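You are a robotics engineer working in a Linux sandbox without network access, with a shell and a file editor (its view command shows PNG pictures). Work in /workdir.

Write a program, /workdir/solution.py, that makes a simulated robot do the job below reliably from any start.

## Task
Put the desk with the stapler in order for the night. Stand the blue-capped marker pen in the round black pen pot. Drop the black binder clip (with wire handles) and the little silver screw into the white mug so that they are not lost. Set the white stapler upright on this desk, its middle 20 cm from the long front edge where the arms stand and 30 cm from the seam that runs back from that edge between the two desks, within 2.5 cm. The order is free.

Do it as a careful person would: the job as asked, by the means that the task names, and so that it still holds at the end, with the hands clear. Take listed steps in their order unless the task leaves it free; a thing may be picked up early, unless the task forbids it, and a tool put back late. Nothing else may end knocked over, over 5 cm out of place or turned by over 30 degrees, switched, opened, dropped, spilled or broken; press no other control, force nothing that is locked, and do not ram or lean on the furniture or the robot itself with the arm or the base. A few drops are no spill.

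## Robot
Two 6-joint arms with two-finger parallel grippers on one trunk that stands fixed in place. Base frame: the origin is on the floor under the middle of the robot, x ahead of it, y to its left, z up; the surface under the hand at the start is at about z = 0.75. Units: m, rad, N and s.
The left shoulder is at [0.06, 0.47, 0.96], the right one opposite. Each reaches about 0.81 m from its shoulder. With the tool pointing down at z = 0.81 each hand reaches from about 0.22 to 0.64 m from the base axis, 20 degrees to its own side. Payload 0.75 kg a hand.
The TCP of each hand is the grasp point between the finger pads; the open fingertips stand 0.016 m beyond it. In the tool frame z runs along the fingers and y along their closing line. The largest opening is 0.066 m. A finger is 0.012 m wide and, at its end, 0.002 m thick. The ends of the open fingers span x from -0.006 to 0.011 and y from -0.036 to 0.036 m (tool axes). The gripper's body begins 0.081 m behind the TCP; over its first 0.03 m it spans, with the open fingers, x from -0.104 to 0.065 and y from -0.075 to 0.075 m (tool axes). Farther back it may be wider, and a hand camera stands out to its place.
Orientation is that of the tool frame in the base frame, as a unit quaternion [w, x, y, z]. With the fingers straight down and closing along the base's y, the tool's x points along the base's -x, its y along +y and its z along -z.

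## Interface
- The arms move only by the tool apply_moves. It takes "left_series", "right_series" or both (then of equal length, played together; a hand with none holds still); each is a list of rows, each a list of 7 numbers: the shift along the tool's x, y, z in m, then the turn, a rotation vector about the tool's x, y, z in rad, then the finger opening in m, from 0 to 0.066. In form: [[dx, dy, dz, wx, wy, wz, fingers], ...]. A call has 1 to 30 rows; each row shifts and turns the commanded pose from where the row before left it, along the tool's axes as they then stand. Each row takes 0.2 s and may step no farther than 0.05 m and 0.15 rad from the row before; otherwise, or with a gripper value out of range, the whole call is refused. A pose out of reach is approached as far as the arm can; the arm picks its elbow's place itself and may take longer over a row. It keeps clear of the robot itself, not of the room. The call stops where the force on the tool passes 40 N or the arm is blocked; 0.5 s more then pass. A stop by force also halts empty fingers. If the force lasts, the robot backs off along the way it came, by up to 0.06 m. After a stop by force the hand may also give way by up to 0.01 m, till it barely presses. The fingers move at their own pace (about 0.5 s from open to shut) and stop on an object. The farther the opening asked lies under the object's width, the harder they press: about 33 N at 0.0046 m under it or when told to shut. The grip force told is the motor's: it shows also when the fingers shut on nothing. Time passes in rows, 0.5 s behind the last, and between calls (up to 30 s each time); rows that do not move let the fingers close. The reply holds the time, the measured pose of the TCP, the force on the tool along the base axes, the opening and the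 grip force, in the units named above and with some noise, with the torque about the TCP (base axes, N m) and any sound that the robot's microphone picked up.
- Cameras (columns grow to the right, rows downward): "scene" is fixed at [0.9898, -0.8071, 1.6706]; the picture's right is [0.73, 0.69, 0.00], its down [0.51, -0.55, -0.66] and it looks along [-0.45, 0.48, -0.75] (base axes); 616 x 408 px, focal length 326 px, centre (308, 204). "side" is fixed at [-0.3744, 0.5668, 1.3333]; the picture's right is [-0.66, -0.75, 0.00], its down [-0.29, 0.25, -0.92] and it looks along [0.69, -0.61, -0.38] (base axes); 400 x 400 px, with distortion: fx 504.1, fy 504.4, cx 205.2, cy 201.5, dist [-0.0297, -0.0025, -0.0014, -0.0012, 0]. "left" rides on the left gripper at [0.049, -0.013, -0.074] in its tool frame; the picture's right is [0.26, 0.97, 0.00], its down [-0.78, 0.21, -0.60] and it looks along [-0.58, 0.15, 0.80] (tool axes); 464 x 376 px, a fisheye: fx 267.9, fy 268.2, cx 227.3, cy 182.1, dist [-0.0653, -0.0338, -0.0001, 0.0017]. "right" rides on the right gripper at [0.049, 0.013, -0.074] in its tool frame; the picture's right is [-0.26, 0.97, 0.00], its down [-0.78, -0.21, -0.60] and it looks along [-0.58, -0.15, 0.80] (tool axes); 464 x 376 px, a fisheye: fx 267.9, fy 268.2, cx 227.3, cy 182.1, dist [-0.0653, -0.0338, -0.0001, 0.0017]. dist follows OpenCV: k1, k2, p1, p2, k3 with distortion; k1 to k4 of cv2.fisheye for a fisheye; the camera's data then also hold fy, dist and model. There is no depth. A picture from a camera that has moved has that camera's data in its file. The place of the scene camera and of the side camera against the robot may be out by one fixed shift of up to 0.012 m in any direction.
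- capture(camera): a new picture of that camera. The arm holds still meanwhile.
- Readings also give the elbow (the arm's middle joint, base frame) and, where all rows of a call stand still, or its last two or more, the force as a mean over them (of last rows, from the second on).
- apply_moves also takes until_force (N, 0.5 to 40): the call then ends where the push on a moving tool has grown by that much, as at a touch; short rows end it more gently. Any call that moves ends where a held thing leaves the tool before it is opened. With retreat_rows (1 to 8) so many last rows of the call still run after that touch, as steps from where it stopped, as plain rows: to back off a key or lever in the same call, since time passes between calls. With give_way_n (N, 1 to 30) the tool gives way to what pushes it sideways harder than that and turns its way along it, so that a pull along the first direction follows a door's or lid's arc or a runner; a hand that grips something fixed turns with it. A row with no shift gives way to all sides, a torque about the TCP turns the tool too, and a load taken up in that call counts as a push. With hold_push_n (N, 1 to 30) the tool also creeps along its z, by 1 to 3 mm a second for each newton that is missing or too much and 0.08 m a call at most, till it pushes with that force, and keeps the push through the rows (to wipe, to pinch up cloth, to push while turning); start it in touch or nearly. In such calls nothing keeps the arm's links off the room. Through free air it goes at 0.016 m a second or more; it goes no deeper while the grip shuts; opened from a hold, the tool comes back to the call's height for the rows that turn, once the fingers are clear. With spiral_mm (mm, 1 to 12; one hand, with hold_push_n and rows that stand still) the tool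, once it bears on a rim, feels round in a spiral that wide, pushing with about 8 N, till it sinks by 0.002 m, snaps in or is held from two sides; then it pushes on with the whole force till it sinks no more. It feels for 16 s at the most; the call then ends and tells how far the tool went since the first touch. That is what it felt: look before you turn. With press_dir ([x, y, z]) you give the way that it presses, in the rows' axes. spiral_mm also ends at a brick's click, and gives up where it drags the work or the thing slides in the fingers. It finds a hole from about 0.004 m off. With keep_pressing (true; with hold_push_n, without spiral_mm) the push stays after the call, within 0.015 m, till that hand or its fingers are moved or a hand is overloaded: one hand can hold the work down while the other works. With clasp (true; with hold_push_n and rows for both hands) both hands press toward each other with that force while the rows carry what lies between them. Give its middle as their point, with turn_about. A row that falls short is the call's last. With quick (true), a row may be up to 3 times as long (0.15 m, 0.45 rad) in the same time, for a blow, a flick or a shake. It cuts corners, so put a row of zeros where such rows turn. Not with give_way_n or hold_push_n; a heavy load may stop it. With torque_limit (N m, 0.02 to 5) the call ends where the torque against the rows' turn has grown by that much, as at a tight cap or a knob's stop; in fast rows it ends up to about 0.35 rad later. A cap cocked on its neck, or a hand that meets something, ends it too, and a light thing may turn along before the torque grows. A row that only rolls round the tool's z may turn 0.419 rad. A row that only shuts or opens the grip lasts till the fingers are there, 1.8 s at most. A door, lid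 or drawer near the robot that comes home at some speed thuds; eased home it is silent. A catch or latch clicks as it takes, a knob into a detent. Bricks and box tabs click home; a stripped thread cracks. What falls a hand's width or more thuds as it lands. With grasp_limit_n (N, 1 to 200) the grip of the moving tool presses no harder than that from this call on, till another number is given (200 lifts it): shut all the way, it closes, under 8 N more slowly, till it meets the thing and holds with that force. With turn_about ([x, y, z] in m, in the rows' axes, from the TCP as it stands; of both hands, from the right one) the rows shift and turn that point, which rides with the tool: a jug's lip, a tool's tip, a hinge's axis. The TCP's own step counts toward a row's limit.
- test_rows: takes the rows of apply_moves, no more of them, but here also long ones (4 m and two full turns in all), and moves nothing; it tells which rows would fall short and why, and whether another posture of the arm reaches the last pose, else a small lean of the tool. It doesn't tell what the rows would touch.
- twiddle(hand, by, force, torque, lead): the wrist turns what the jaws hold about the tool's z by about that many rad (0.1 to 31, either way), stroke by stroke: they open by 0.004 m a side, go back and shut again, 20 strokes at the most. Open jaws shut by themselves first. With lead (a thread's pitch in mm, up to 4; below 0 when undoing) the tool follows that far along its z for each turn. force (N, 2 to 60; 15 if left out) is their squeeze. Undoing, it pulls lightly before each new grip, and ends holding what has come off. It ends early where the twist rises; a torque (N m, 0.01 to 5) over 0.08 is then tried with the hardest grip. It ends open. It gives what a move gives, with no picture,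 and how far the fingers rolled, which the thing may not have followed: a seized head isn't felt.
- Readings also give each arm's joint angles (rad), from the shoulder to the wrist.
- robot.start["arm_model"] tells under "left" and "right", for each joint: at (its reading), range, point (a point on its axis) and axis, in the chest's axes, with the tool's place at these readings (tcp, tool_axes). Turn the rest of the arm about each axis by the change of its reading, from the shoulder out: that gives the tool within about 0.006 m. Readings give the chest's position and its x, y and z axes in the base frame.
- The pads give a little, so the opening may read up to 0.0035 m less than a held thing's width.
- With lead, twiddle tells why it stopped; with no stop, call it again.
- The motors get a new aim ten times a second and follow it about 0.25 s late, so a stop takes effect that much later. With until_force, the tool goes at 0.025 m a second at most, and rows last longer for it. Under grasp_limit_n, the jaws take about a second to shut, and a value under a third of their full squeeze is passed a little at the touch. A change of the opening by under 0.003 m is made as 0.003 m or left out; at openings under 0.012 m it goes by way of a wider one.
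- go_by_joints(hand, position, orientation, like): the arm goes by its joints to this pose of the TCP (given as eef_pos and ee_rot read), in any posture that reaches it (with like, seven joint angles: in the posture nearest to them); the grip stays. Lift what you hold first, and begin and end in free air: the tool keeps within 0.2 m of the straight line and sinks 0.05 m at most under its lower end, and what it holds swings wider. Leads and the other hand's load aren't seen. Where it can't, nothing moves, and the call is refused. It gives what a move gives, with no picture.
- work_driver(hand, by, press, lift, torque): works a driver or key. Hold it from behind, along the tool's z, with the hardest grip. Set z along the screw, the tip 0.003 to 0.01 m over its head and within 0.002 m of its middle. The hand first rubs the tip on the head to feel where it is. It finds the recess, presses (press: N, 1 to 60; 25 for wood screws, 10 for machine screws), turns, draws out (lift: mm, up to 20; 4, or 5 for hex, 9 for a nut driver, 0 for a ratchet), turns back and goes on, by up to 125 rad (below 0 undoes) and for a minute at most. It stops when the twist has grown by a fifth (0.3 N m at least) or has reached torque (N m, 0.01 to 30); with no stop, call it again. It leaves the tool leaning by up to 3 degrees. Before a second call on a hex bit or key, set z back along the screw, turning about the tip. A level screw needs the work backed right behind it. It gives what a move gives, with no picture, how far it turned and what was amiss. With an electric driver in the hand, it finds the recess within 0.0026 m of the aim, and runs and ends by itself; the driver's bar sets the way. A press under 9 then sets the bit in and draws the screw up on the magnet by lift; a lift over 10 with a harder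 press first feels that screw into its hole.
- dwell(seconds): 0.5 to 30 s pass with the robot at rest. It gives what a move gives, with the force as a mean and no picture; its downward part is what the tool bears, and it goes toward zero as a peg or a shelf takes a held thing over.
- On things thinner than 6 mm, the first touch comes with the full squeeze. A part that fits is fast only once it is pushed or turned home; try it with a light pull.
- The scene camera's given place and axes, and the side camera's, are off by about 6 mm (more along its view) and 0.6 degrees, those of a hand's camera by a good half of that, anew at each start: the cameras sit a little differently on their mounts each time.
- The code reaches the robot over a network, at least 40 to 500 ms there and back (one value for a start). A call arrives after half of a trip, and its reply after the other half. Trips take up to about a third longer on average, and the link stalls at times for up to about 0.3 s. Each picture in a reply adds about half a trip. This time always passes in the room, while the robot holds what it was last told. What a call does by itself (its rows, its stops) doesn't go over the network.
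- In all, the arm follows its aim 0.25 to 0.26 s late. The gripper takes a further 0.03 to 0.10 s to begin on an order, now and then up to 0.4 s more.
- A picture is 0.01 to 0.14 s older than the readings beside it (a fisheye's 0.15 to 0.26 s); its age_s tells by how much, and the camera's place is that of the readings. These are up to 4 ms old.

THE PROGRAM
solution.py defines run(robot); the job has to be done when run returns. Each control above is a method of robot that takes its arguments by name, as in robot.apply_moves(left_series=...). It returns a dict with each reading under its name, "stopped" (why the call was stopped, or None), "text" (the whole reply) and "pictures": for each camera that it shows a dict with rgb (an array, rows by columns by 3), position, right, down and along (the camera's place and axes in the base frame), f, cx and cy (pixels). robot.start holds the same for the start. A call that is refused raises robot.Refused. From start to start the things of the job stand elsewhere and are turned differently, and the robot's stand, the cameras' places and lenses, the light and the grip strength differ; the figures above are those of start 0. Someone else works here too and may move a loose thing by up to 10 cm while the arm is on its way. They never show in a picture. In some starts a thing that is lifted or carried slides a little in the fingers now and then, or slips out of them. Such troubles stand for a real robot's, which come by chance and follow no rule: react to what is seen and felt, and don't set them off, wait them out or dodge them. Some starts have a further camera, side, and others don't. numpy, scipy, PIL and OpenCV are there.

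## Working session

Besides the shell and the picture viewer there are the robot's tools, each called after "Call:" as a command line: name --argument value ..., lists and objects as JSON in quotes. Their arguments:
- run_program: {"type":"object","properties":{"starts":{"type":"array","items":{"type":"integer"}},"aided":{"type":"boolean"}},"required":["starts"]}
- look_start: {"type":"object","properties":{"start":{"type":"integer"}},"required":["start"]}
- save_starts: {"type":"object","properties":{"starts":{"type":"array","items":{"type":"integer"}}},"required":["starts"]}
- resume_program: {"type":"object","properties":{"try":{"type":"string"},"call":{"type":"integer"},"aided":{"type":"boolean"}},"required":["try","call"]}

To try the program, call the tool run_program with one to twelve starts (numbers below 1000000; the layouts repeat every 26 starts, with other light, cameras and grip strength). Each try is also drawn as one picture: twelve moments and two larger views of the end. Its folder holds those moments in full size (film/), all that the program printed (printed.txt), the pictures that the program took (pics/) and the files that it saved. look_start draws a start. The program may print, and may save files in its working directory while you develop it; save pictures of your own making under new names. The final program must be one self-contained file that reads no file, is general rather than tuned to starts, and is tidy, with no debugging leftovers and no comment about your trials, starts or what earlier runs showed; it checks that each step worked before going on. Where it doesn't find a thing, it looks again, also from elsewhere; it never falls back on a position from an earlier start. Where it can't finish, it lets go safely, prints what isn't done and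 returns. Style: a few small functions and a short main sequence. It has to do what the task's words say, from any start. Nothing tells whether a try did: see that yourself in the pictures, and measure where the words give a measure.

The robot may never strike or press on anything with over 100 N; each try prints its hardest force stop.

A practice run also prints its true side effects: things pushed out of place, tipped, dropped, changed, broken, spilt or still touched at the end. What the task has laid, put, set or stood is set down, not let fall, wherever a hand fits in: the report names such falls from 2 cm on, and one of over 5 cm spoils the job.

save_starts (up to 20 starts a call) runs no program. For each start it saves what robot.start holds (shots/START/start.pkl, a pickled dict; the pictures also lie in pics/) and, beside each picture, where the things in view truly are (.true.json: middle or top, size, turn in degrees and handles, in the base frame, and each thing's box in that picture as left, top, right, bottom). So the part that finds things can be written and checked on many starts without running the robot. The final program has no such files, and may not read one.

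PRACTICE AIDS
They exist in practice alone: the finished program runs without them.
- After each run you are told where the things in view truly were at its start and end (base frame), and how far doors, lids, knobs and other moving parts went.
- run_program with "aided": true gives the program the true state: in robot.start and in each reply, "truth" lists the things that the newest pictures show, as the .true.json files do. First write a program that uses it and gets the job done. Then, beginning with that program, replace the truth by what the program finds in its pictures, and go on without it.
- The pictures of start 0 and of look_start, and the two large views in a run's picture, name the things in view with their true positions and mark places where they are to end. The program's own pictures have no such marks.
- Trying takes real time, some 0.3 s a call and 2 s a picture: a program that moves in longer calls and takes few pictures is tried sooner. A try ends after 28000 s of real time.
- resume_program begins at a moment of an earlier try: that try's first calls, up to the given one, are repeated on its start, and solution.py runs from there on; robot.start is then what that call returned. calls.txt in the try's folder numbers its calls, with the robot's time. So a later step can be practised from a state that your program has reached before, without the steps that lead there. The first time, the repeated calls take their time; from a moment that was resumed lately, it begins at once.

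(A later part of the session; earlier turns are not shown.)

```bash
cd /workdir && wc -l sol.py && cat solution.py && sed -n 1,380p sol.py
```

```text
1053 sol.py
import sys
sys.path.insert(0, '/workdir')
from dev import run
"""Tidy the desk: pen into the pot, screw and clip into the mug, stapler onto its spot.

The hand cameras survey the desk. Its straight edges calibrate the wrists, its seams give the stapler's spot, and the
things are found by fitting their outlines. Each thing is then seen from close up, grasped, delivered and checked in a
new picture. A step that fails raises Retry; the thing is then sought again and the step is planned anew.
"""
import itertools
from collections import namedtuple
from contextlib import suppress

import cv2
import numpy as np
from scipy.ndimage import gaussian_filter1d, maximum_filter, minimum_filter
from scipy.spatial.transform import Rotation

DESK, DESK_DEPTH = 0.75, 0.614  # the desk top's height, and its size from the front edge to the back seam
FROM_FRONT, FROM_SEAM = 0.20, 0.30  # the stapler's spot
UP = np.array([0.0, 0.0, 1.0])
DOWN = np.diag([-1.0, 1.0, -1.0])  # the tool's axes with the fingers straight down
OPEN = 0.066
PAD = np.array([0.005, 0.0, 0.008])  # where the fingertips hold a thing, in the tool's frame
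PARK = np.array([0.0, -0.5, 1.8, 0.0, 1.75, 0.0])  # the joint angles of an arm that is out of the way


class Retry(Exception):
    """A step did not work out."""


class Lost(Retry):
    """A thing was not found anywhere."""


# ---------------------------------------------------------------- geometry

def turn(axes, *angles):
    angles = np.stack(np.broadcast_arrays(*angles), -1)
    return Rotation.from_euler(axes, angles.reshape(-1, len(axes))).as_matrix().reshape(*angles.shape[:-1], 3, 3)


def inverse(rot):
    return np.swapaxes(rot, -1, -2)


def blend(first, last, shares):
    """Orientations on the shortest turn from one to another."""
    whole = Rotation.from_matrix(first.T @ last).as_rotvec()
    return first @ Rotation.from_rotvec(np.outer(shares, whole)).as_matrix()


def wrap(angle):
    return (angle + np.pi) % (2 * np.pi) - np.pi


def grid(*ranges):
    return np.stack(np.meshgrid(*ranges, indexing="ij"), -1).reshape(-1, len(ranges))


def placed(points, poses):
    """A thing's own points in the base frame, for poses (x, y, yaw) on the desk."""
    cos, sin = np.cos(poses[..., 2:]), np.sin(poses[..., 2:])
    x, y, z = np.moveaxis(points, -1, 0)
    x, y = poses[..., :1] + cos * x - sin * y, poses[..., 1:2] + sin * x + cos * y
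    return np.stack(np.broadcast_arrays(x, y, z + DESK), -1)


def distance(points, blocks):
    """From each point to the nearest block (x, y, yaw, half length, half width, rounding, bottom, top)."""
    def join(a, b):
        return np.hypot(a.clip(0), b.clip(0)) + np.maximum(a, b).clip(None, 0)
    x, y, yaw, length, width, rounding, bottom, top = np.transpose(blocks)
    dx, dy, z = points[..., :1] - x, points[..., 1:2] - y, points[..., 2:]
    flat = join(abs(dx * np.cos(yaw) + dy * np.sin(yaw)) - length, abs(dy * np.cos(yaw) - dx * np.sin(yaw)) - width)
    return join(flat - rounding, np.maximum(z - top, bottom - z)).min(-1)


def climb(score, start, step, rounds=8):
    """Pattern search for the top of a vectorised score."""
    moves = np.unique(grid(*[(0, -1, 1)] * len(start)) * step, axis=0)
    for k in range(rounds):
        tries = start + moves * 0.7 ** k
        values = score(tries)
        start = tries[values.argmax()]
    return start, values.max()


# ---------------------------------------------------------------- pictures

# One finger of a shut hand, in the tool's frame: the outline of its tip, and the corners of its hull.
TIP_OUTLINE = np.array([[0.0157, 0.0155, -0.015], [0.010, 0, 0.016], [0, 0, 0.016], [-0.0123, 0.003, -0.020]])
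FINGER = np.array([[x, y, z] for x, z, thick in ((0.010, 0.016, 0.002), (0, 0.016, 0.002), (0.028, -0.048, 0.027),
                                                 (0.031, -0.07, 0.03), (-0.024, -0.058, 0.025), (-0.024, -0.08, 0.04))
                   for y in (0, thick)])


def sample(image, pixels):
    flat = np.asarray(pixels, np.float32).reshape(-1, 2)
    folded = np.resize(flat, (len(flat) // 1024 + 1, 1024, 2))
    values = cv2.remap(image, folded, None, cv2.INTER_LINEAR, borderValue=np.nan)
    return values.ravel()[:len(flat)].reshape(pixels.shape[:-1])


class View:
    """A hand camera's picture, with the camera's corrected place and the fingers masked out."""

    def __init__(self, arm, picture):
        self.arm, self.picture = arm, picture
        self.joints, self.opening, self.load = arm.read_joints(), arm.width(), arm.load
        rgb = cv2.GaussianBlur(picture["rgb"].astype(np.float32), (0, 0), 0.8) + 8
        self.grey, self.blue = np.log(rgb.mean(2)), np.log(rgb[..., 2] / rgb[..., 0])
        self.place()

    def lens(self, rays):
        x, y, z = np.moveaxis(rays.astype(np.float32), -1, 0)
        radius = np.sqrt(x * x + y * y) + 1e-9
        angle = np.minimum(np.arctan2(radius, z), 1.3)
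        scale = angle * np.polyval(np.float32([*self.picture["dist"][::-1], 1]), angle * angle) / radius
        f, fy, cx, cy = (float(self.picture[key]) for key in ("f", "fy", "cx", "cy"))
        return np.stack([x * scale * f + cx, y * scale * fy + cy], -1)

    def tool_pixels(self, points):
        return self.lens((points - self.arm.mount) @ self.arm.camera_axes.T)

    def read(self, layer, points):
        """The layer's values where points of the base frame show; NaN where they are hidden."""
        return sample(self.layers[layer], self.lens((points - self.eye) @ self.axes.T))

    def place(self):
        """Work out the camera's place and the masked layers from the arm's present calibration."""
        arm = self.arm
        position, rot, _ = arm.forward(self.joints + arm.slack)
        self.eye, self.axes = position + rot @ arm.mount, arm.camera_axes @ rot.T
        rows, columns = np.indices(self.grey.shape)
        hidden = (np.hypot(columns - self.picture["cx"], rows - self.picture["cy"]) > 228).astype(np.uint8)
        bodies = [(FINGER + [0, self.opening / 2, 0]) * [1, side, 1] for side in (-1, 1)]
        if len(self.load):
            bulk = self.load[self.load[:, 3] == self.load[:, 3].max()]
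            bodies.append((bulk[:, None, :3] + bulk[:, None, 3:] * 1.3 * np.r_[np.eye(3), -np.eye(3)]).reshape(-1, 3))
        for corners in bodies:
            edges = self.tool_pixels(np.linspace(corners[:, None], corners[None], 7).reshape(-1, 3))
            cv2.fillConvexPoly(hidden, cv2.convexHull(edges.astype(np.int32)), 1)
        self.clear = cv2.dilate(hidden, np.ones((7, 7))) == 0
        busy = np.log(cv2.GaussianBlur(np.hypot(*np.gradient(self.grey)), (0, 0), 1.0) + 0.02)
        self.layers = {name: np.where(self.clear, layer, np.nan).astype(np.float32)
                       for name, layer in (("grey", self.grey), ("blue", self.blue), ("busy", busy))}

    def straight_edges(self, size=640, focal=230):
        """For each straight edge the normal (tool axes) of its plane through the camera, as long as the edge."""
        rays = np.c_[grid(range(size), range(size))[:, ::-1] - size / 2, np.full(size * size, focal)]
        flat = np.nan_to_num(np.exp(sample(self.grey - np.median(self.grey[self.clear]), self.lens(rays))))
        flat = np.clip(flat * 140, 0, 255).astype(np.uint8).reshape(size, size)
        lines = cv2.createLineSegmentDetector(quant=1.0).detect(flat)[0]
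        ends = np.insert(np.zeros((0, 2, 2)) if lines is None else lines.reshape(-1, 2, 2) - size / 2, 2, focal, -1)
        ends /= np.linalg.norm(ends, axis=-1, keepdims=True)
        seen = np.isfinite(sample(self.layers["grey"], self.lens(np.linspace(ends[:, 0], ends[:, 1], 7)))).mean(0)
        normals = np.cross(ends[:, 0], ends[:, 1])
        return normals[(seen > 0.7) & (np.linalg.norm(normals, axis=1) > 0.08)] @ self.arm.camera_axes


def fit_mount(views):
    """Where the camera sits on the hand, from the outline of the fingertips."""
    view, grey = views[0], np.max([v.grey for v in views], 0)
    points = np.linspace(TIP_OUTLINE[:-1], TIP_OUTLINE[1:], 12)[1:-1].reshape(-1, 3) + [0, view.opening / 2, 0]
    along = np.tile(np.diff(TIP_OUTLINE, axis=0), (10, 1))
    points, along = np.r_[points, points * [1, -1, 1]], np.r_[along, along * [-1, 1, -1]]
    tangent = view.tool_pixels(points + along * 0.01) - view.tool_pixels(points)
    inward = tangent[:, ::-1] * [1, -1] / np.linalg.norm(tangent, axis=1, keepdims=True)

    def contrast(shifts):
        at = view.tool_pixels(points - shifts[:, None])
        return sum(np.tanh(sample(grey, at - w * inward) - sample(grey, at + w * inward)).mean(1) for w in (1.5, 4))
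    shifts = grid(*[np.linspace(-0.009, 0.009, 13)] * 3)
    return view.arm.mount + climb(contrast, shifts[contrast(shifts).argmax()], 0.001)[0]


def fit_slack(views):
    """The offsets of the three wrist joints that make the room's straight edges run along the base axes."""
    edges = [view.straight_edges() for view in views]

    def squareness(slacks, width):
        total = -10 * (slacks ** 2).sum(1)
        for view, normals in zip(views, edges):
            length = np.linalg.norm(normals, axis=1)
            rots = view.arm.forward(view.joints + np.c_[0 * slacks, slacks])[1]
            askew = np.abs(rots @ normals.T).min(1) / length
            total += np.exp(-(askew / width) ** 2) @ length
        return total
    slacks = grid(*[np.linspace(-0.12, 0.12, 13)] * 3)
    return climb(lambda tries: squareness(tries, 0.015), slacks[squareness(slacks, 0.03).argmax()], 0.01, 10)[0]


def find_seam(views, axis, across, along):
    """Where a thin dark line crosses this axis of the desk."""
    offsets = np.arange(*across, 0.001)
    points = np.insert(grid(offsets, np.linspace(*along, 40))[:, [axis, 1 - axis]], 2, DESK, 1)
    aside, votes = np.eye(3)[axis] * 0.006, 0
    for view in views:
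        before, on, behind = (view.read("grey", points + side * aside) for side in (-1, 0, 1))
        depth = np.minimum(before, behind) - on
        votes += np.nan_to_num(np.tanh(depth / 0.15)).clip(0) / np.linalg.norm(points - view.eye, axis=1) ** 3
    votes = gaussian_filter1d(votes.reshape(len(offsets), -1).sum(1), 4)
    if votes.max() < 2.5 * np.median(votes):
        raise Retry("the seams between the desks were not found")
    return offsets[votes.argmax()]


# ---------------------------------------------------------------- the things

Cue = namedtuple("Cue", "layer contrast spots outward margins")


def cue(layer, contrast, corners, high, low):
    """The layer is higher, by about contrast or more, at a margin high outside an outline than at a margin low.

    The corners (x, y, top, foot) give one half of the outline, from the rear to the front. It is seen at the height
    foot where its side faces the camera, elsewhere at the height top."""
    corners = np.array(corners, float)
    spots = np.linspace(corners[:-1], corners[1:], 7)[1::2].reshape(-1, 4)
    outward = np.tile(np.diff(corners, axis=0)[:, [1, 0]] * [-1, 1], (3, 1))
    outward /= np.linalg.norm(outward, axis=1, keepdims=True)
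    return Cue(layer, contrast, np.r_[spots, spots * [1, -1, 1, 1]], np.r_[outward, outward * [1, -1]], (high, low))


def ring(layer, contrast, height, high, low):
    """The layer is higher on a circle of radius high than on one of radius low."""
    angles = np.arange(24) * np.pi / 12
    outward = np.c_[np.cos(angles), np.sin(angles)]
    return Cue(layer, contrast, np.tile([0, 0, height, height], (24, 1)), outward, (high, low))


CAP = [(0.019, 0, 0.02, 0.02), (0.019, 0.009, 0.011, 0.008), (0.067, 0.009, 0.011, 0.007), (0.067, 0, 0.018, 0)]
BARREL = [(-0.06, 0, 0.02, 0.02), (-0.06, 0.0085, 0.01, 0.009), (0.019, 0.0085, 0.01, 0.009), (0.019, 0, 0.02, 0.02)]
JAWS = [(-0.01, 0, 0.016, 0), (-0.01, 0.016, 0.016, 0), (0.009, 0.016, 0.009, 0.005), (0.009, 0.006, 0.009, 0.005)]
WIRES = [(0.016, 0.006, 0.005, 0.005), (0.037, 0.006, 0.005, 0.005), (0.037, 0, 0.005, 0.005)]
LID = [(-0.06, 0, 0.029, 0.029), (-0.06, 0.014, 0.029, 0.029), (-0.03, 0.014, 0.041, 0.041), (0, 0.014, 0.05, 0.05),
       (0.052, 0.014, 0.059, 0.059), (0.052, 0, 0.059, 0.059)]
BLUE_EDGES = [(-0.067, 1), (-0.06, -1), (0.019, 1), (0.067, -1)]  # where along the pen blue begins (1) and ends (-1)
END_ON = 0.62  # the angle from the fingers' line within which a held pen hides its own far end
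HANDLE = [(0.047, 0.006, 0.083, 0.083), (0.062, 0.006, 0.081, 0.081), (0.075, 0.006, 0.066, 0.066)]
CUES = {
    "pen": [cue("blue", 0.4, CAP, -0.003, 0.004), cue("blue", 0.4, CAP, -0.007, 0.008),
            cue("grey", 0.1, BARREL, -0.004, 0.003)],
    "clip": [cue("grey", 0.5, JAWS, 0.003, -0.003), cue("grey", 0.7, JAWS, 0.011, -0.006),
             cue("grey", 0.1, WIRES, 0.007, -0.001)],
    "screw": [ring("busy", 1.0, 0.006, 0.0055, 0.013), ring("busy", 1.0, 0.006, 0.004, 0.018)],
    "stapler": [cue("grey", 0.06, LID, -0.002, 0.002), cue("grey", 0.12, LID, -0.006, 0.006)],
    "mug": [ring("grey", 0.15, 0.095, 0.037, 0.032), ring("grey", 0.3, 0.095, 0.037, 0.02)],
    "handle": [cue("grey", 0.15, HANDLE, -0.004, 0.005)],
    "pot": [ring("grey", 0.4, 0.096, 0.045, 0.038), ring("grey", 0.6, 0.004, 0.046, 0.032)],
}
CUES["far screw"] = [*CUES["screw"], ring("grey", 0.04, 0.002, 0.016, 0.007)]  # its shadow tells it from a speck
THINGS = ("pot", "mug", "stapler", "pen", "clip", "screw")
ROUND = ("screw", "far screw", "mug", "pot")
# The scores from which a thing counts as found in several pictures, and from which nothing else looks like it.
SURE = {"pen": 0.4, "clip": 0.3, "screw": 0.2, "stapler": 0.3, "mug": 0.4, "pot": 0.2}
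UNMISTAKABLE = 0.62


def likeness(view, name, poses):
    """How well the picture agrees with the thing at each pose (x, y, yaw), and how far that counts."""
    sight = view.eye - placed(np.zeros((1, 3)), poses)[:, 0]
    eye = placed(sight[:, None], poses * [0, 0, -1])[..., :2]
    scores, shown = [], []
    for layer, contrast, spots, outward, margins in CUES[name]:
        heights = np.where(((eye - spots[:, :2]) * outward).sum(-1) > 0, spots[:, 3], spots[:, 2])
        probes = (np.dstack(np.broadcast_arrays(*(spots[:, :2] + margin * outward).T, heights)) for margin in margins)
        high, low = (view.read(layer, placed(points, poses)) for points in probes)
        votes = np.tanh((high - low) / contrast)
        count = np.isfinite(votes).sum(1).clip(1)
        mean = np.nansum(votes, 1) / count
        scatter = np.sqrt(np.nansum((votes - mean[:, None]) ** 2, 1) / count)
        scores.append(mean - (1.3 if "screw" in name else 0.6) * scatter)
        shown.append(count / len(spots))
    nearness = np.minimum(0.35 / np.linalg.norm(sight, axis=1), 1) ** 3
    return np.mean(scores, 0), np.clip((np.min(shown, 0) - 0.25) / 0.5, 0, 1) * nearness


def find(views, name, spots, yaws):
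    """Of a grid of spots and some yaws, the poses that the pictures agree with best, refined, with their scores."""
    poses = np.insert(spots, 2, 0, -1)
    total, weights = np.zeros((2, len(yaws)) + spots.shape[:2])
    slop = 3 if len(views) > 1 else 1
    for view in views:
        sight = np.insert(spots, 2, DESK + CUES[name][0].spots[:, 2].mean(), -1) - view.eye
        near = np.linalg.norm(sight, axis=-1) < np.minimum(sight @ view.axes[2] / 0.6, 0.6)
        for k, yaw in enumerate(yaws):
            score, weight = np.zeros((2,) + near.shape)
            score[near], weight[near] = likeness(view, name, poses[near] + [0, 0, yaw])
            total[k] += maximum_filter(score * weight, slop)
            weights[k] += maximum_filter(weight, slop)
    scores, found = total / (weights + 0.3), []
    for _ in range(12 if len(views) > 1 else 4):
        k, i, j = np.unravel_index(scores.argmax(), scores.shape)
        scores[np.cos(yaws - yaws[k]) > 0.8, max(i - 3, 0):i + 4, max(j - 3, 0):j + 4] = -1
        found.append(refine(views, name, poses[i, j] + [0, 0, yaws[k]]))
    return found


def refine(views, name, start):
    """Fit the thing in each picture by itself, from this pose on; the mean pose and score."""
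    fits = [(start, 0, 0.1)]
    step = [0.006 if name == "pot" else 0.003] * 2 + [0.1 * (name not in ROUND)]
    for view in views:
        if likeness(view, name, start[None])[1][0] > 0.1:
            pose, score = climb(lambda poses: likeness(view, name, poses)[0], start, step)
            fits.append((pose, score, likeness(view, name, pose[None])[1][0]))
    poses, scores, weights = map(np.array, zip(*fits))
    return np.average(poses, 0, weights * scores.clip(0.01) ** 2), np.average(scores, 0, weights)


def find_handle(views, mug):
    poses = grid(mug[:1], mug[1:2], np.arange(-np.pi, np.pi, 0.05))
    votes = sum(np.prod(likeness(view, "handle", poses), 0) for view in views)
    return poses[gaussian_filter1d(votes, 2, mode="wrap").argmax(), 2]


# ---------------------------------------------------------------- the arms

# The gripper's body and one finger as balls (x, y, z, radius) in the tool's frame.
BODY = np.array([[0, y, -0.097, 0.02] for y in (-0.057, -0.02, 0.02, 0.057)] +
                [[0.047, 0, -0.087, 0.027], [-0.085, 0, -0.112, 0.028], [-0.05, 0, -0.12, 0.03],
                 [0, 0, -0.135, 0.042], [0, 0, -0.19, 0.042]])
FINGER_BALLS = np.concatenate([np.linspace([0.008, 0.001, 0.012, 0.003], [0.017, 0.013, -0.06, 0.013], 5),
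                               np.linspace([0.002, 0.001, 0.012, 0.003], [-0.013, 0.013, -0.06, 0.012], 5)])
NO_LOAD = np.zeros((0, 4))
CRANK = np.arctan(0.2)  # the angle by which the upper arm is cranked
STRETCHED = 0.9  # the elbow angle below which the arm is near full stretch
AT_EASE = 0.03  # how far short of full stretch the arm moves freely
TALL_THINGS = (0.5, 0, 0, 0.5, 0.7, 0, DESK, DESK + 0.1)  # a block round all that may stand on the desk
# How far each joint's aim has to lead it, either way; for the shoulder per metre of reach.
TRAIL = np.array([[-3, -95, -15, -4, -4, -4], [3, -8, 3, 4, 5, 4]]) / 1000


class Arm:
    """One arm. Its joint angles and poses are the readings, corrected by what pictures and touches have shown."""

    def __init__(self, robot, name):
        self.robot, self.name, self.reading = robot, name, robot.start
        model, picture = robot.start["arm_model"][name], robot.start["pictures"][name]
        shoulder, elbow, wrist = np.array(model["point"])[[1, 3, 5]]
        self.side = np.sign(shoulder[1])
        self.signs = np.where([1, 0, 0, 1, 0, 1], np.sign(model["axis"][0][2]), 1)
        self.shoulder = shoulder + robot.start["chest position"]
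        self.links = np.linalg.norm(np.diff([shoulder, elbow, wrist, model["tcp"]], axis=0), axis=1)
        self.limits = np.delete(model["range"], 2, 0).T
        self.limits[0, 4] = 0.15
        self.slack, self.shift, self.fingers, self.load = np.zeros(6), np.zeros(3), OPEN, NO_LOAD
        self.aim, self.stalls = self.read_joints(), 0
        position, rot = self.pose()
        self.mount = rot.T @ (picture["position"] - position)
        self.camera_axes = np.array([picture[key] for key in ("right", "down", "along")]) @ rot

    def read_joints(self):
        return np.delete(self.reading[self.name + "_joint angles"], 2)

    def joints(self):
        return self.read_joints() + self.slack

    def width(self):
        return self.reading[self.name + "_grip_width"]

    def pose(self):
        return self.forward(self.joints())[:2]

    def calibrate(self, wrist_slack):
        """Take on the wrist's offsets; with the tool straight down over the desk they leave the TCP as read."""
        usual = self.solve(np.array([0.42, 0.3 * self.side, 0.85]), DOWN)[0]
        self.slack, self.shift = np.r_[0, 0, 0, wrist_slack], np.zeros(3)
        self.shift = self.forward(usual)[0] - self.forward(usual + self.slack)[0]

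    def forward(self, joints):
        """The tool's pose at these joint angles, and the elbow's place."""
        q = np.moveaxis(joints * self.signs, -1, 0)
        elbow = self.shoulder + self.shift + self.links[0] * turn("ZY", q[0], q[1] + CRANK)[..., 2]
        forearm = turn("ZY", q[0], q[1] + q[2])
        rot = forearm @ turn("ZYZ", *q[3:])
        return elbow + self.links[1] * forearm[..., 2] + self.links[2] * rot[..., 2], rot, elbow

    def solve(self, position, rot, reserve=0.007):
        """The joint angles nearest to these poses, and their room to the limits (rad; below 0: out of reach)."""
        upper, fore, hand = self.links
```

```bash
cd /workdir && sed -n 380,740p sol.py
```

```text
        upper, fore, hand = self.links
        x, y, z = np.moveaxis(position - hand * rot[..., 2] - self.shoulder - self.shift, -1, 0)
        reach = np.sqrt(x * x + y * y + z * z)
        spare = upper + fore - reserve - reach
        span = reach + spare.clip(None, 0)
        bend = np.arccos(np.clip((span ** 2 - upper ** 2 - fore ** 2) / (2 * upper * fore), -1, 1))
        waist = np.arctan2(y, x)
        lift = np.arctan2(np.hypot(x, y), z) - np.arctan2(fore * np.sin(bend), upper + fore * np.cos(bend))
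        m = inverse(turn("ZY", waist, lift + bend)) @ rot
        wrist = (np.arctan2(m[..., 1, 2], m[..., 0, 2]), np.arccos(m[..., 2, 2].clip(-1, 1)),
                 np.arctan2(m[..., 2, 1], -m[..., 2, 0]))
        joints = np.stack([waist, lift - CRANK, bend + CRANK, *wrist], -1) * self.signs
        low, high = self.limits + self.slack + [[0.06], [-0.06]]
        return joints.clip(low, high), np.minimum(np.minimum(joints - low, high - joints).min(-1), spare * 5)

    def clearance(self, joints, blocks, opening, load, at_work=False):
        """The gap from the arm and its load to the blocks and the desk, which fingers and load may touch at work."""
        position, rot, elbow = self.forward(joints)
        fingers = FINGER_BALLS + [0, opening / 2, 0, 0]
        balls = np.r_[BODY, fingers, fingers * [1, -1, 1, 1], load]
        points = position[..., None, :] + balls[:, :3] @ inverse(rot)
        forearm = np.linspace(elbow, position - self.links[2] * rot[..., 2], 5, axis=-2)
        points, radii = np.concatenate([forearm, points], -2), np.r_[[0.04] * 5, balls[:, 3]]
        above = (points[..., 2] - DESK - radii)[..., :5 + len(BODY) if at_work else None]
        return np.minimum((distance(points, blocks) - radii).min(-1), above.min(-1))

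    def line(self, position, rot):
        """The joint angles along the straight way from here to a pose."""
        start, start_rot = self.pose()
        angle = Rotation.from_matrix(start_rot.T @ rot).magnitude()
        count = int(min(14, max(np.linalg.norm(position - start) / 0.02, angle / 0.1))) + 2
        return self.solve(np.linspace(start, position, count), blend(start_rot, rot, np.linspace(0, 1, count)))[0]

    def aims(self, path):
        """The readings to aim at to follow a path: how far a soft joint trails its aim depends on its direction."""
        aims, lead = [self.aim], self.aim - self.read_joints()
        for joints, step in zip(path[1:], np.diff(path, axis=0)):
            reach = np.linalg.norm((self.forward(joints)[0] - self.shoulder)[:2])
            lead = (lead + 20 * step).clip(*TRAIL * [1, reach, 1, 1, 1, 1])
            aims.append(joints - self.slack + lead)
        return np.array(aims)

    def arrived(self, reply, aim):
        """Take in a move's reply. False where it is to be repeated: near full stretch, friction alone can stop it."""
        self.reading, stopped = reply, reply["stopped"]
        self.aim, self.stalls = (self.read_joints(), self.stalls + 1) if stopped else (aim, 0)
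        if stopped and not ("force" in stopped and self.joints()[2] < STRETCHED and self.stalls < 5):
            raise Retry(f"the {self.name} arm was stopped: {stopped}")
        return not stopped

    def trace(self, aims):
        """Move through these aims, one row from each to the next; whether the arm arrived."""
        positions, rots, _ = self.forward(np.array(aims))
        shifts = np.einsum("nij,ni->nj", rots[:-1], np.diff(positions, axis=0))
        turns = Rotation.from_matrix(inverse(rots[:-1]) @ rots[1:]).as_rotvec()
        rows = np.c_[shifts, turns, [self.fingers] * len(turns)].round(7).tolist()
        try:
            return self.arrived(self.robot.apply_moves(**{self.name + "_series": rows}), aims[-1])
        except self.robot.Refused as refusal:
            raise Retry(f"a move was refused: {refusal}")

    def grip(self, opening):
        self.fingers = min(opening, OPEN)
        while not self.trace([self.aim] * 4):
            pass

    def reach(self, position, rot):
        """Go straight to a pose; what is still missing."""
        while True:
            aims = self.aims(self.line(position, rot))
            if self.trace(np.insert(aims, range(1, len(aims)), (aims[:-1] + aims[1:]) / 2, 0)):
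                return position - self.pose()[0]

    def jump(self, aim):
        """Go by the joints to where they read like this; in rows where the robot finds no way by itself."""
        position, rot, _ = self.forward(aim)
        goal = dict(hand=self.name, position=(position - self.shift).tolist(), like=np.insert(aim, 2, 0).tolist(),
                    orientation=np.roll(Rotation.from_matrix(rot).as_quat(), 1).tolist())
        while True:
            try:
                there = self.arrived(self.robot.go_by_joints(**goal), aim)
            except self.robot.Refused:
                there = self.trace(np.linspace(self.aim, aim, 31))
            if there:
                return

    def glide(self, position, rot, within=0.004):
        """Go straight to a pose, and make up for what the soft joints leave over."""
        bias = np.zeros(3)
        for _ in range(4):
            missing = self.reach(position + bias, rot) - bias
            if np.linalg.norm(missing) < within:
                break
            bias = (bias + missing).clip(-0.01, 0.01)

    def feel(self, position, rot, step=0.003):
        """Creep straight down to a pose; True where something bore the tool up or held it back on the way."""
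        start, bias = self.pose()[0], np.zeros(3)
        length = np.linalg.norm(position - start)
        way = (position - start) / length
        for target in np.linspace(start, position, int(length / step) + 2)[1:]:
            missing = self.reach(target + bias, rot) - bias
            push = self.reading[self.name + "_force"][2]
            if push > 12 or missing @ way > (0.005 if push > 6 else 0.025):
                self.reach(*self.pose())
                return True
            bias = (bias + 0.4 * (missing - way * (missing @ way))).clip(-0.005, 0.005)
        return False

    def swing(self, goal, blocks):
        """Go by the joints: up till there is room above all that may stand on the desk, across, and down."""
        ends = np.array([self.joints(), goal])
        positions, rots, _ = self.forward(ends)
        routes = []
        for level in np.arange(0.9, 1.2, 0.025):
            low = positions[:, 2] < level - 0.015
            vias = self.solve(np.c_[positions[:, :2], [level] * 2], rots, AT_EASE)[0]
            route = np.array([ends[0], *np.where(low[:, None], vias, ends), ends[1]])
            legs = np.linspace(route[:-1], route[1:], 30, axis=1)
            rise, sink = self.clearance(legs[::2], blocks, self.width(), self.load)
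            across = self.clearance(legs[1], [*blocks, TALL_THINGS], self.width(), self.load)
            gaps = across.min() - 0.03, rise.min() - min(rise[0], 0.02) + 0.01, sink.min() - min(sink[-1], 0.02) + 0.01
            routes.append((min(*gaps, 0), route[1:][[low[0], True, low[1]]]))
        for stop in max(routes, key=lambda pair: pair[0])[1]:
            count = int(abs(stop - self.joints()).max() / 1.3) + 2
            for aim in self.aims(np.linspace(self.joints(), stop, count))[1:]:
                self.jump(aim)

    def carry(self, position, rot, blocks):
        """Take a load to a pose: low, by the shortest clear way round what stands on the desk, or else over it."""
        start, start_rot = self.pose()
        vias = (start + position) / 2 + grid(*[np.linspace(-0.2, 0.2, 11)] * 2, [0, 0.02, 0.05])
        points = np.hstack([np.linspace(start, vias, 12, False, axis=1), np.linspace(vias, position, 13, axis=1)])
        rots = blend(start_rot, rot, np.linspace(0, 1, 25))
        paths, room = self.solve(points, rots)
        gaps = self.clearance(paths, blocks, self.width(), self.load, at_work=True)
        out, left = np.linalg.norm(points - start, axis=-1), np.linalg.norm(points - position, axis=-1)
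        needed = np.minimum(gaps[:, :1] + 0.2 * out, gaps[:, -1:] + 0.2 * left).clip(None, 0.035) - 0.005
        clear = ((room > 0) & (gaps > needed)).all(1) & (abs(np.diff(paths, axis=1)).max((1, 2)) < 0.2)
        if clear.any():
            self.reach(vias[np.where(clear, (out ** 2 + left ** 2)[:, 12], np.inf).argmin()], rots[12])
            self.reach(position, rot)
        else:
            self.swing(paths[0, -1], blocks)

    def look(self):
        return View(self, self.robot.capture(camera=self.name)["pictures"][self.name])


# ---------------------------------------------------------------- the desk

# Where a hand takes pictures of its half of the desk (x, y, yaw), and how far aside of there in later rounds.
SURVEY = ((0.28, 0.36, -45), (0.39, 0.20, 0), (0.48, 0.38, -45),
          (0.48, 0.30, -90), (0.40, 0.40, -135), (0.39, 0.12, -135))
ASIDES = (0, 0.035, 0.07)
SIGHT = np.array([-0.21, 0.0, 0.978])  # a line of sight past the fingers, in the tool's axes
# The things as blocks (x, half length, half width, rounding, height) in their own frames.
SOLIDS = {"pen": [(0, 0.058, 0, 0.01, 0.02)], "clip": [(0, 0.01, 0.016, 0, 0.017), (0.027, 0.016, 0.006, 0, 0.01)],
          "screw": [(0, 0, 0, 0.008, 0.013)], "stapler": [(0, 0.059, 0.016, 0, 0.06)],
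          "pot": [(0, 0, 0, 0.04, 0.098)], "mug": [(0, 0, 0, 0.04, 0.095), (0.05, 0.017, 0, 0.013, 0.085)]}
POT_WITH_PEN = [(0, 0, 0, 0.05, 0.135)]
# The robot's own base plate and shoulders, and the space to keep out of till the desk has been seen.
STAND = [(-0.1, 0, 0, 0.29, 0.6, 0, 0.80, 0.85), *[(0.06, y, 0, 0, 0, 0.12, 0.85, 1.0) for y in (-0.47, 0.47)]]
UNEXPLORED = [(0.5, 0, 0, 0.5, 0.7, 0, DESK, 0.87), (0.8, 0, 0, 0.13, 0.7, 0, DESK, 0.97)]


class Desk:
    """What is known of the desk: its seams and the pose (x, y, yaw) of each thing on it."""

    def __init__(self, robot):
        self.arms = [Arm(robot, name) for name in ("left", "right")]
        self.back, self.seam, self.at, self.misses, self.tried = None, None, {}, [], []

    def goal(self):
        return np.array([self.back - DESK_DEPTH + FROM_FRONT, self.seam - FROM_SEAM])

    def blocks(self, *without):
        """All that an arm has to keep clear of."""
        if self.back is None:
            return [*STAND, *UNEXPLORED]
        partition = (self.back - 0.008, self.seam - 0.58, 0, 0.018, 0.41, 0, DESK, 0.975)
        clutter = (self.back, self.seam - 0.60, 0, 0.086, 0.35, 0, DESK, 0.82)
        solids = SOLIDS if "pen" in (*self.at, *without) else {**SOLIDS, "pot": POT_WITH_PEN}
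        things = [(*placed(np.array([[x, 0, 0]]), pose)[0, :2], pose[2], *size, DESK, DESK + height)
                  for name, pose in self.at.items() if name not in without for x, *size, height in solids[name]]
        return [*STAND, partition, clutter, *things]

    def park(self, arm):
        if abs(arm.joints() - PARK).max() > 0.2:
            arm.swing(PARK, self.blocks())

    def use(self, arm):
        """Make way for this arm."""
        self.park(self.arms[1 - self.arms.index(arm)])

    def survey(self, arm, aside=0.0):
        """Pictures of this arm's half of the desk from above."""
        self.use(arm)
        side, views = arm.side, []
        for x, y, yaw in SURVEY:
            rot = turn("ZY", side * (np.radians(yaw) - aside * 10), 0.35) @ DOWN
            with suppress(Retry):
                arm.swing(arm.solve(np.array([x, side * (y + aside), 1.04]), rot)[0], self.blocks())
            views.append(arm.look())
        return views

    def explore(self, aside):
        """Calibrate both hands, and find the seams and the things."""
        views = []
        for arm in self.arms:
            own = self.survey(arm, aside)
            arm.mount = fit_mount(own)
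            for view in own:
                view.place()
            arm.calibrate(fit_slack(own))
            for view in own:
                view.place()
            views += own
        self.seam = find_seam(views, 1, (0.25, 0.65), (0.25, 0.9))
        self.back = find_seam(views, 0, (0.6, 0.95), (self.seam - 0.15, self.seam + 0.15))
        for name in THINGS:
            self.locate(name, views)
        self.measure_seams()

    def measure_seams(self):
        """Look at the seams from straight above, where the hand's errors matter least."""
        arm, views = self.arms[0], []
        self.use(arm)
        crossing, beside_goal = (self.back - 0.04, self.seam, 2.6, 0.7), (self.goal()[0], self.seam - 0.02, -1.57, 0.3)
        for x, y, yaw, tilt in (crossing, beside_goal):
            arm.swing(arm.solve(np.array([x, y, 0.91]), turn("ZY", yaw, tilt) @ DOWN, AT_EASE)[0], self.blocks())
            views.append(arm.look())
        self.seam = find_seam(views, 1, (self.seam - 0.04, self.seam + 0.04), (0.25, self.back))
        self.back = find_seam(views, 0, (self.back - 0.04, self.back + 0.04), (self.seam - 0.12, self.seam + 0.12))

    def locate(self, name, views, within=None):
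        """Find a thing in these pictures, anywhere or within a distance of its known place; True if it is there."""
        known, close = self.at.get(name), len(views) == 1
        low, high = (0.15, -0.45), (self.back - 0.09, self.seam + 0.15)
        if within:
            low, high = known[:2] - within, known[:2] + within + 0.001
        step = 0.003 if name in ROUND else 0.006
        spots = np.stack(np.meshgrid(*map(np.arange, low, high, (step, step)), indexing="ij"), -1)
        yaws = known[2] + np.arange(-1, 2) * np.pi / 12 if close else np.arange(24) * np.pi / 12
        shape = "far screw" if name == "screw" and not close else name
        found = [(pose, score - (0 if close else self.doubt(name, pose, score)))
                 for pose, score in find(views, shape, spots, np.zeros(1) if name in ROUND else yaws)]
        pose, score = max(found, key=lambda pair: pair[1])
        if name == "mug":
            pose[2] = known[2] if close else find_handle(views, pose)
        there = score > (0.12 + 10 * np.linalg.norm((pose - known)[:2]) if close else SURE[name])
        if there:
            self.at[name] = pose
        elif within:
            self.misses.append((name, known))
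        return there

    def doubt(self, name, pose, score):
        """What speaks against a find: something else stands or looks alike there, or it was sought there in vain."""
        taken = distance(np.r_[pose[:2], DESK + 0.005], self.blocks(name)) < 0.005
        alike = pose[0] > self.back - 0.12 or abs(pose[1] - self.seam) < 0.012
        in_vain = sum(missed == name and np.linalg.norm((place - pose)[:2]) < 0.03 for missed, place in self.misses)
        return (taken + 0.3 * alike) * (name in GRIPS) + 0.15 * in_vain * (score < UNMISTAKABLE)

    def lookouts(self, arm, name, away, lean, like):
        """Joint angles, near to like and apart from each other, at which the camera sees a thing past the fingers."""
        rots = turn("ZY", *grid(np.arange(24) * np.pi / 12, np.arange(-1.2, 1.0, 0.2)).T) @ DOWN
        eyes = np.r_[self.at[name][:2], DESK] - away * rots @ SIGHT
        joints, room = arm.solve(eyes - rots @ arm.mount, rots)
        gap = arm.clearance(joints, self.blocks(), OPEN, arm.load)
        costs = 4 * abs(np.arccos((-rots[:, 2] @ SIGHT).clip(-1, 1)) - lean) + 0.15 * abs(joints - like).sum(1)
        costs += 8 * (0.25 - room).clip(0) + 100 * (0.04 - gap).clip(0)
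        while True:
            best = costs.argmin()
            yield joints[best]
            costs += 3 * (1 - np.linalg.norm(eyes - eyes[best], axis=1) / 0.2).clip(0)

    def inspect(self, arm, name):
        """Find a thing in pictures of its surroundings from three sides, or else by a search."""
        self.use(arm)
        views = []
        for joints in itertools.islice(self.lookouts(arm, name, 0.35, 0.45, arm.joints()), 3):
            arm.swing(joints, self.blocks())
            views.append(arm.look())
        if not self.locate(name, views, 0.12):
            self.search(name)

    def search(self, name):
        """Look for a thing all over the desk, and again from other places; note where the others are now."""
        self.at.pop(name, None)
        for aside in ASIDES:
            views = [view for arm in self.arms for view in self.survey(arm, aside)]
            for other in THINGS:
                if other == name or other in self.at:
                    self.locate(other, views)
            if name in self.at:
                return
        raise Lost(f"the {name} was not found")


# ---------------------------------------------------------------- planning

# Where a thing may be grasped (own frame), the opening before and the widths when held, the degrees by which the
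# closing line may be skewed (with their costs) or rolled, and the thing's container.
Grip = namedtuple("Grip", "points opening widths skews rolls home")
GRIPS = {
    "pen": Grip([(x, 0, 0.009) for x in (0.046, -0.046, 0)], 0.045, (0.012, 0.024), {0: 0, 12: 3}, (0, 10), "pot"),
    "screw": Grip([(0, 0, 0.006)], 0.032, (0.003, 0.015), dict.fromkeys(range(0, 91, 15), 0), (0, 10), "mug"),
    "clip": Grip([(-0.002, 0, 0.007)], 0.054, (0.008, 0.04), {0: 0, 12: 0.6, 24: 3, 36: 6, 48: 9}, (0, 10), "mug"),
    "stapler": Grip([(-0.010, 0, 0.013)], 0.052, (0.022, 0.037), {0: 0, 8: 0.4, 16: 2}, (0, 8, 16, 22), None),
}
Hold = namedtuple("Hold", "arm point rot")  # the pads' place and the tool's axes in the held thing's frame
Move = namedtuple("Move", "cost stops rot planned")  # the tool's stops and axes for a thing at the planned pose
Plan = namedtuple("Plan", "cost hold grasp spot")  # with a spot, the thing is set down there for a second grasp
AWKWARD = 5  # the cost from which it pays to take a thing later, or in two grasps


def tip_height(rot, opening):
    """How far the lowest corner of the fingertips lies above the TCP."""
    return (rot[..., 2, :] @ grid((0, 0.01), (-opening / 2, opening / 2), [0.016]).T).min(-1)


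def load_of(name, hold):
    """The held thing as balls (x, y, z, radius) in the tool's frame."""
    balls = np.array([[x + along, 0, height / 2, max(width + rounding, 0.4 * height)]
                      for x, length, width, rounding, height in SOLIDS[name]
                      for along in np.linspace(-length, length, 7) * (1 - 0.7 * min(width / (length + 1e-9), 1))])
    return np.c_[(balls[:, :3] - hold.point) @ hold.rot + PAD, balls[:, 3]]


def cheapest(arm, costs, stops, rots, planned, blocks, opening, load=NO_LOAD):
    """Of several ways, each a row of stops with one orientation, the cheapest that has room; None if none has."""
    joints, room = arm.solve(stops, rots[:, None])
    able = (room.min(1) > 0) & (np.ptp(joints, axis=1).max(1) < 1)
    if not able.any():
        return None
    gap = arm.clearance(joints[able], blocks, opening, load, at_work=True).min(1)
    costs = costs[able] + 0.03 * abs(joints[able, 0] - arm.joints()).sum(1)
    costs += np.interp(gap, [-0.012, -0.001, 0, 0.025], [20, 10, 1.5, 0], left=np.inf)
    costs += np.interp(room[able].min(1), [0, 0.04, 0.25], [5, 0.6, 0])
    best = costs.argmin()
    return Move(costs[best], stops[able][best], rots[able][best], planned) if costs[best] < np.inf else None


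def plan_grasp(desk, name, pose, hold):
    """The stops: at the thing, just above it, and far enough back to see all of it."""
    grip = GRIPS[name]
    skews, rolls = grid(*[np.union1d(a, np.negative(a)) for a in (list(grip.skews), grip.rolls)]).T
    rots = turn("ZX", pose[2] + np.radians(skews), np.radians(rolls)) @ hold.rot
    positions = placed(np.array([hold.point]), pose)[0] - rots @ PAD
    positions[:, 2] = np.maximum(positions[:, 2], DESK + 0.001 - tip_height(rots, grip.opening))
    costs = np.array([grip.skews[abs(skew)] for skew in skews]) + 0.15 * abs(rolls)
    costs += (1 - abs(hold.rot[2, 2])) * (5 if name in ROUND else 2.5)
    costs += 1.5 * max(-hold.rot[2, 0] - 0.4 * (name == "pen"), 0)
    stops = np.stack([positions, positions + 0.025 * UP, positions - 0.09 * rots[..., 2]], 1)
    return cheapest(hold.arm, costs, stops, rots, pose, desk.blocks(name), grip.opening)


def plan_release(desk, name, hold, spot=None):
    """Where to let go of the thing: in its container or on its goal, or on a spot (x, y, yaw) of the desk.
```

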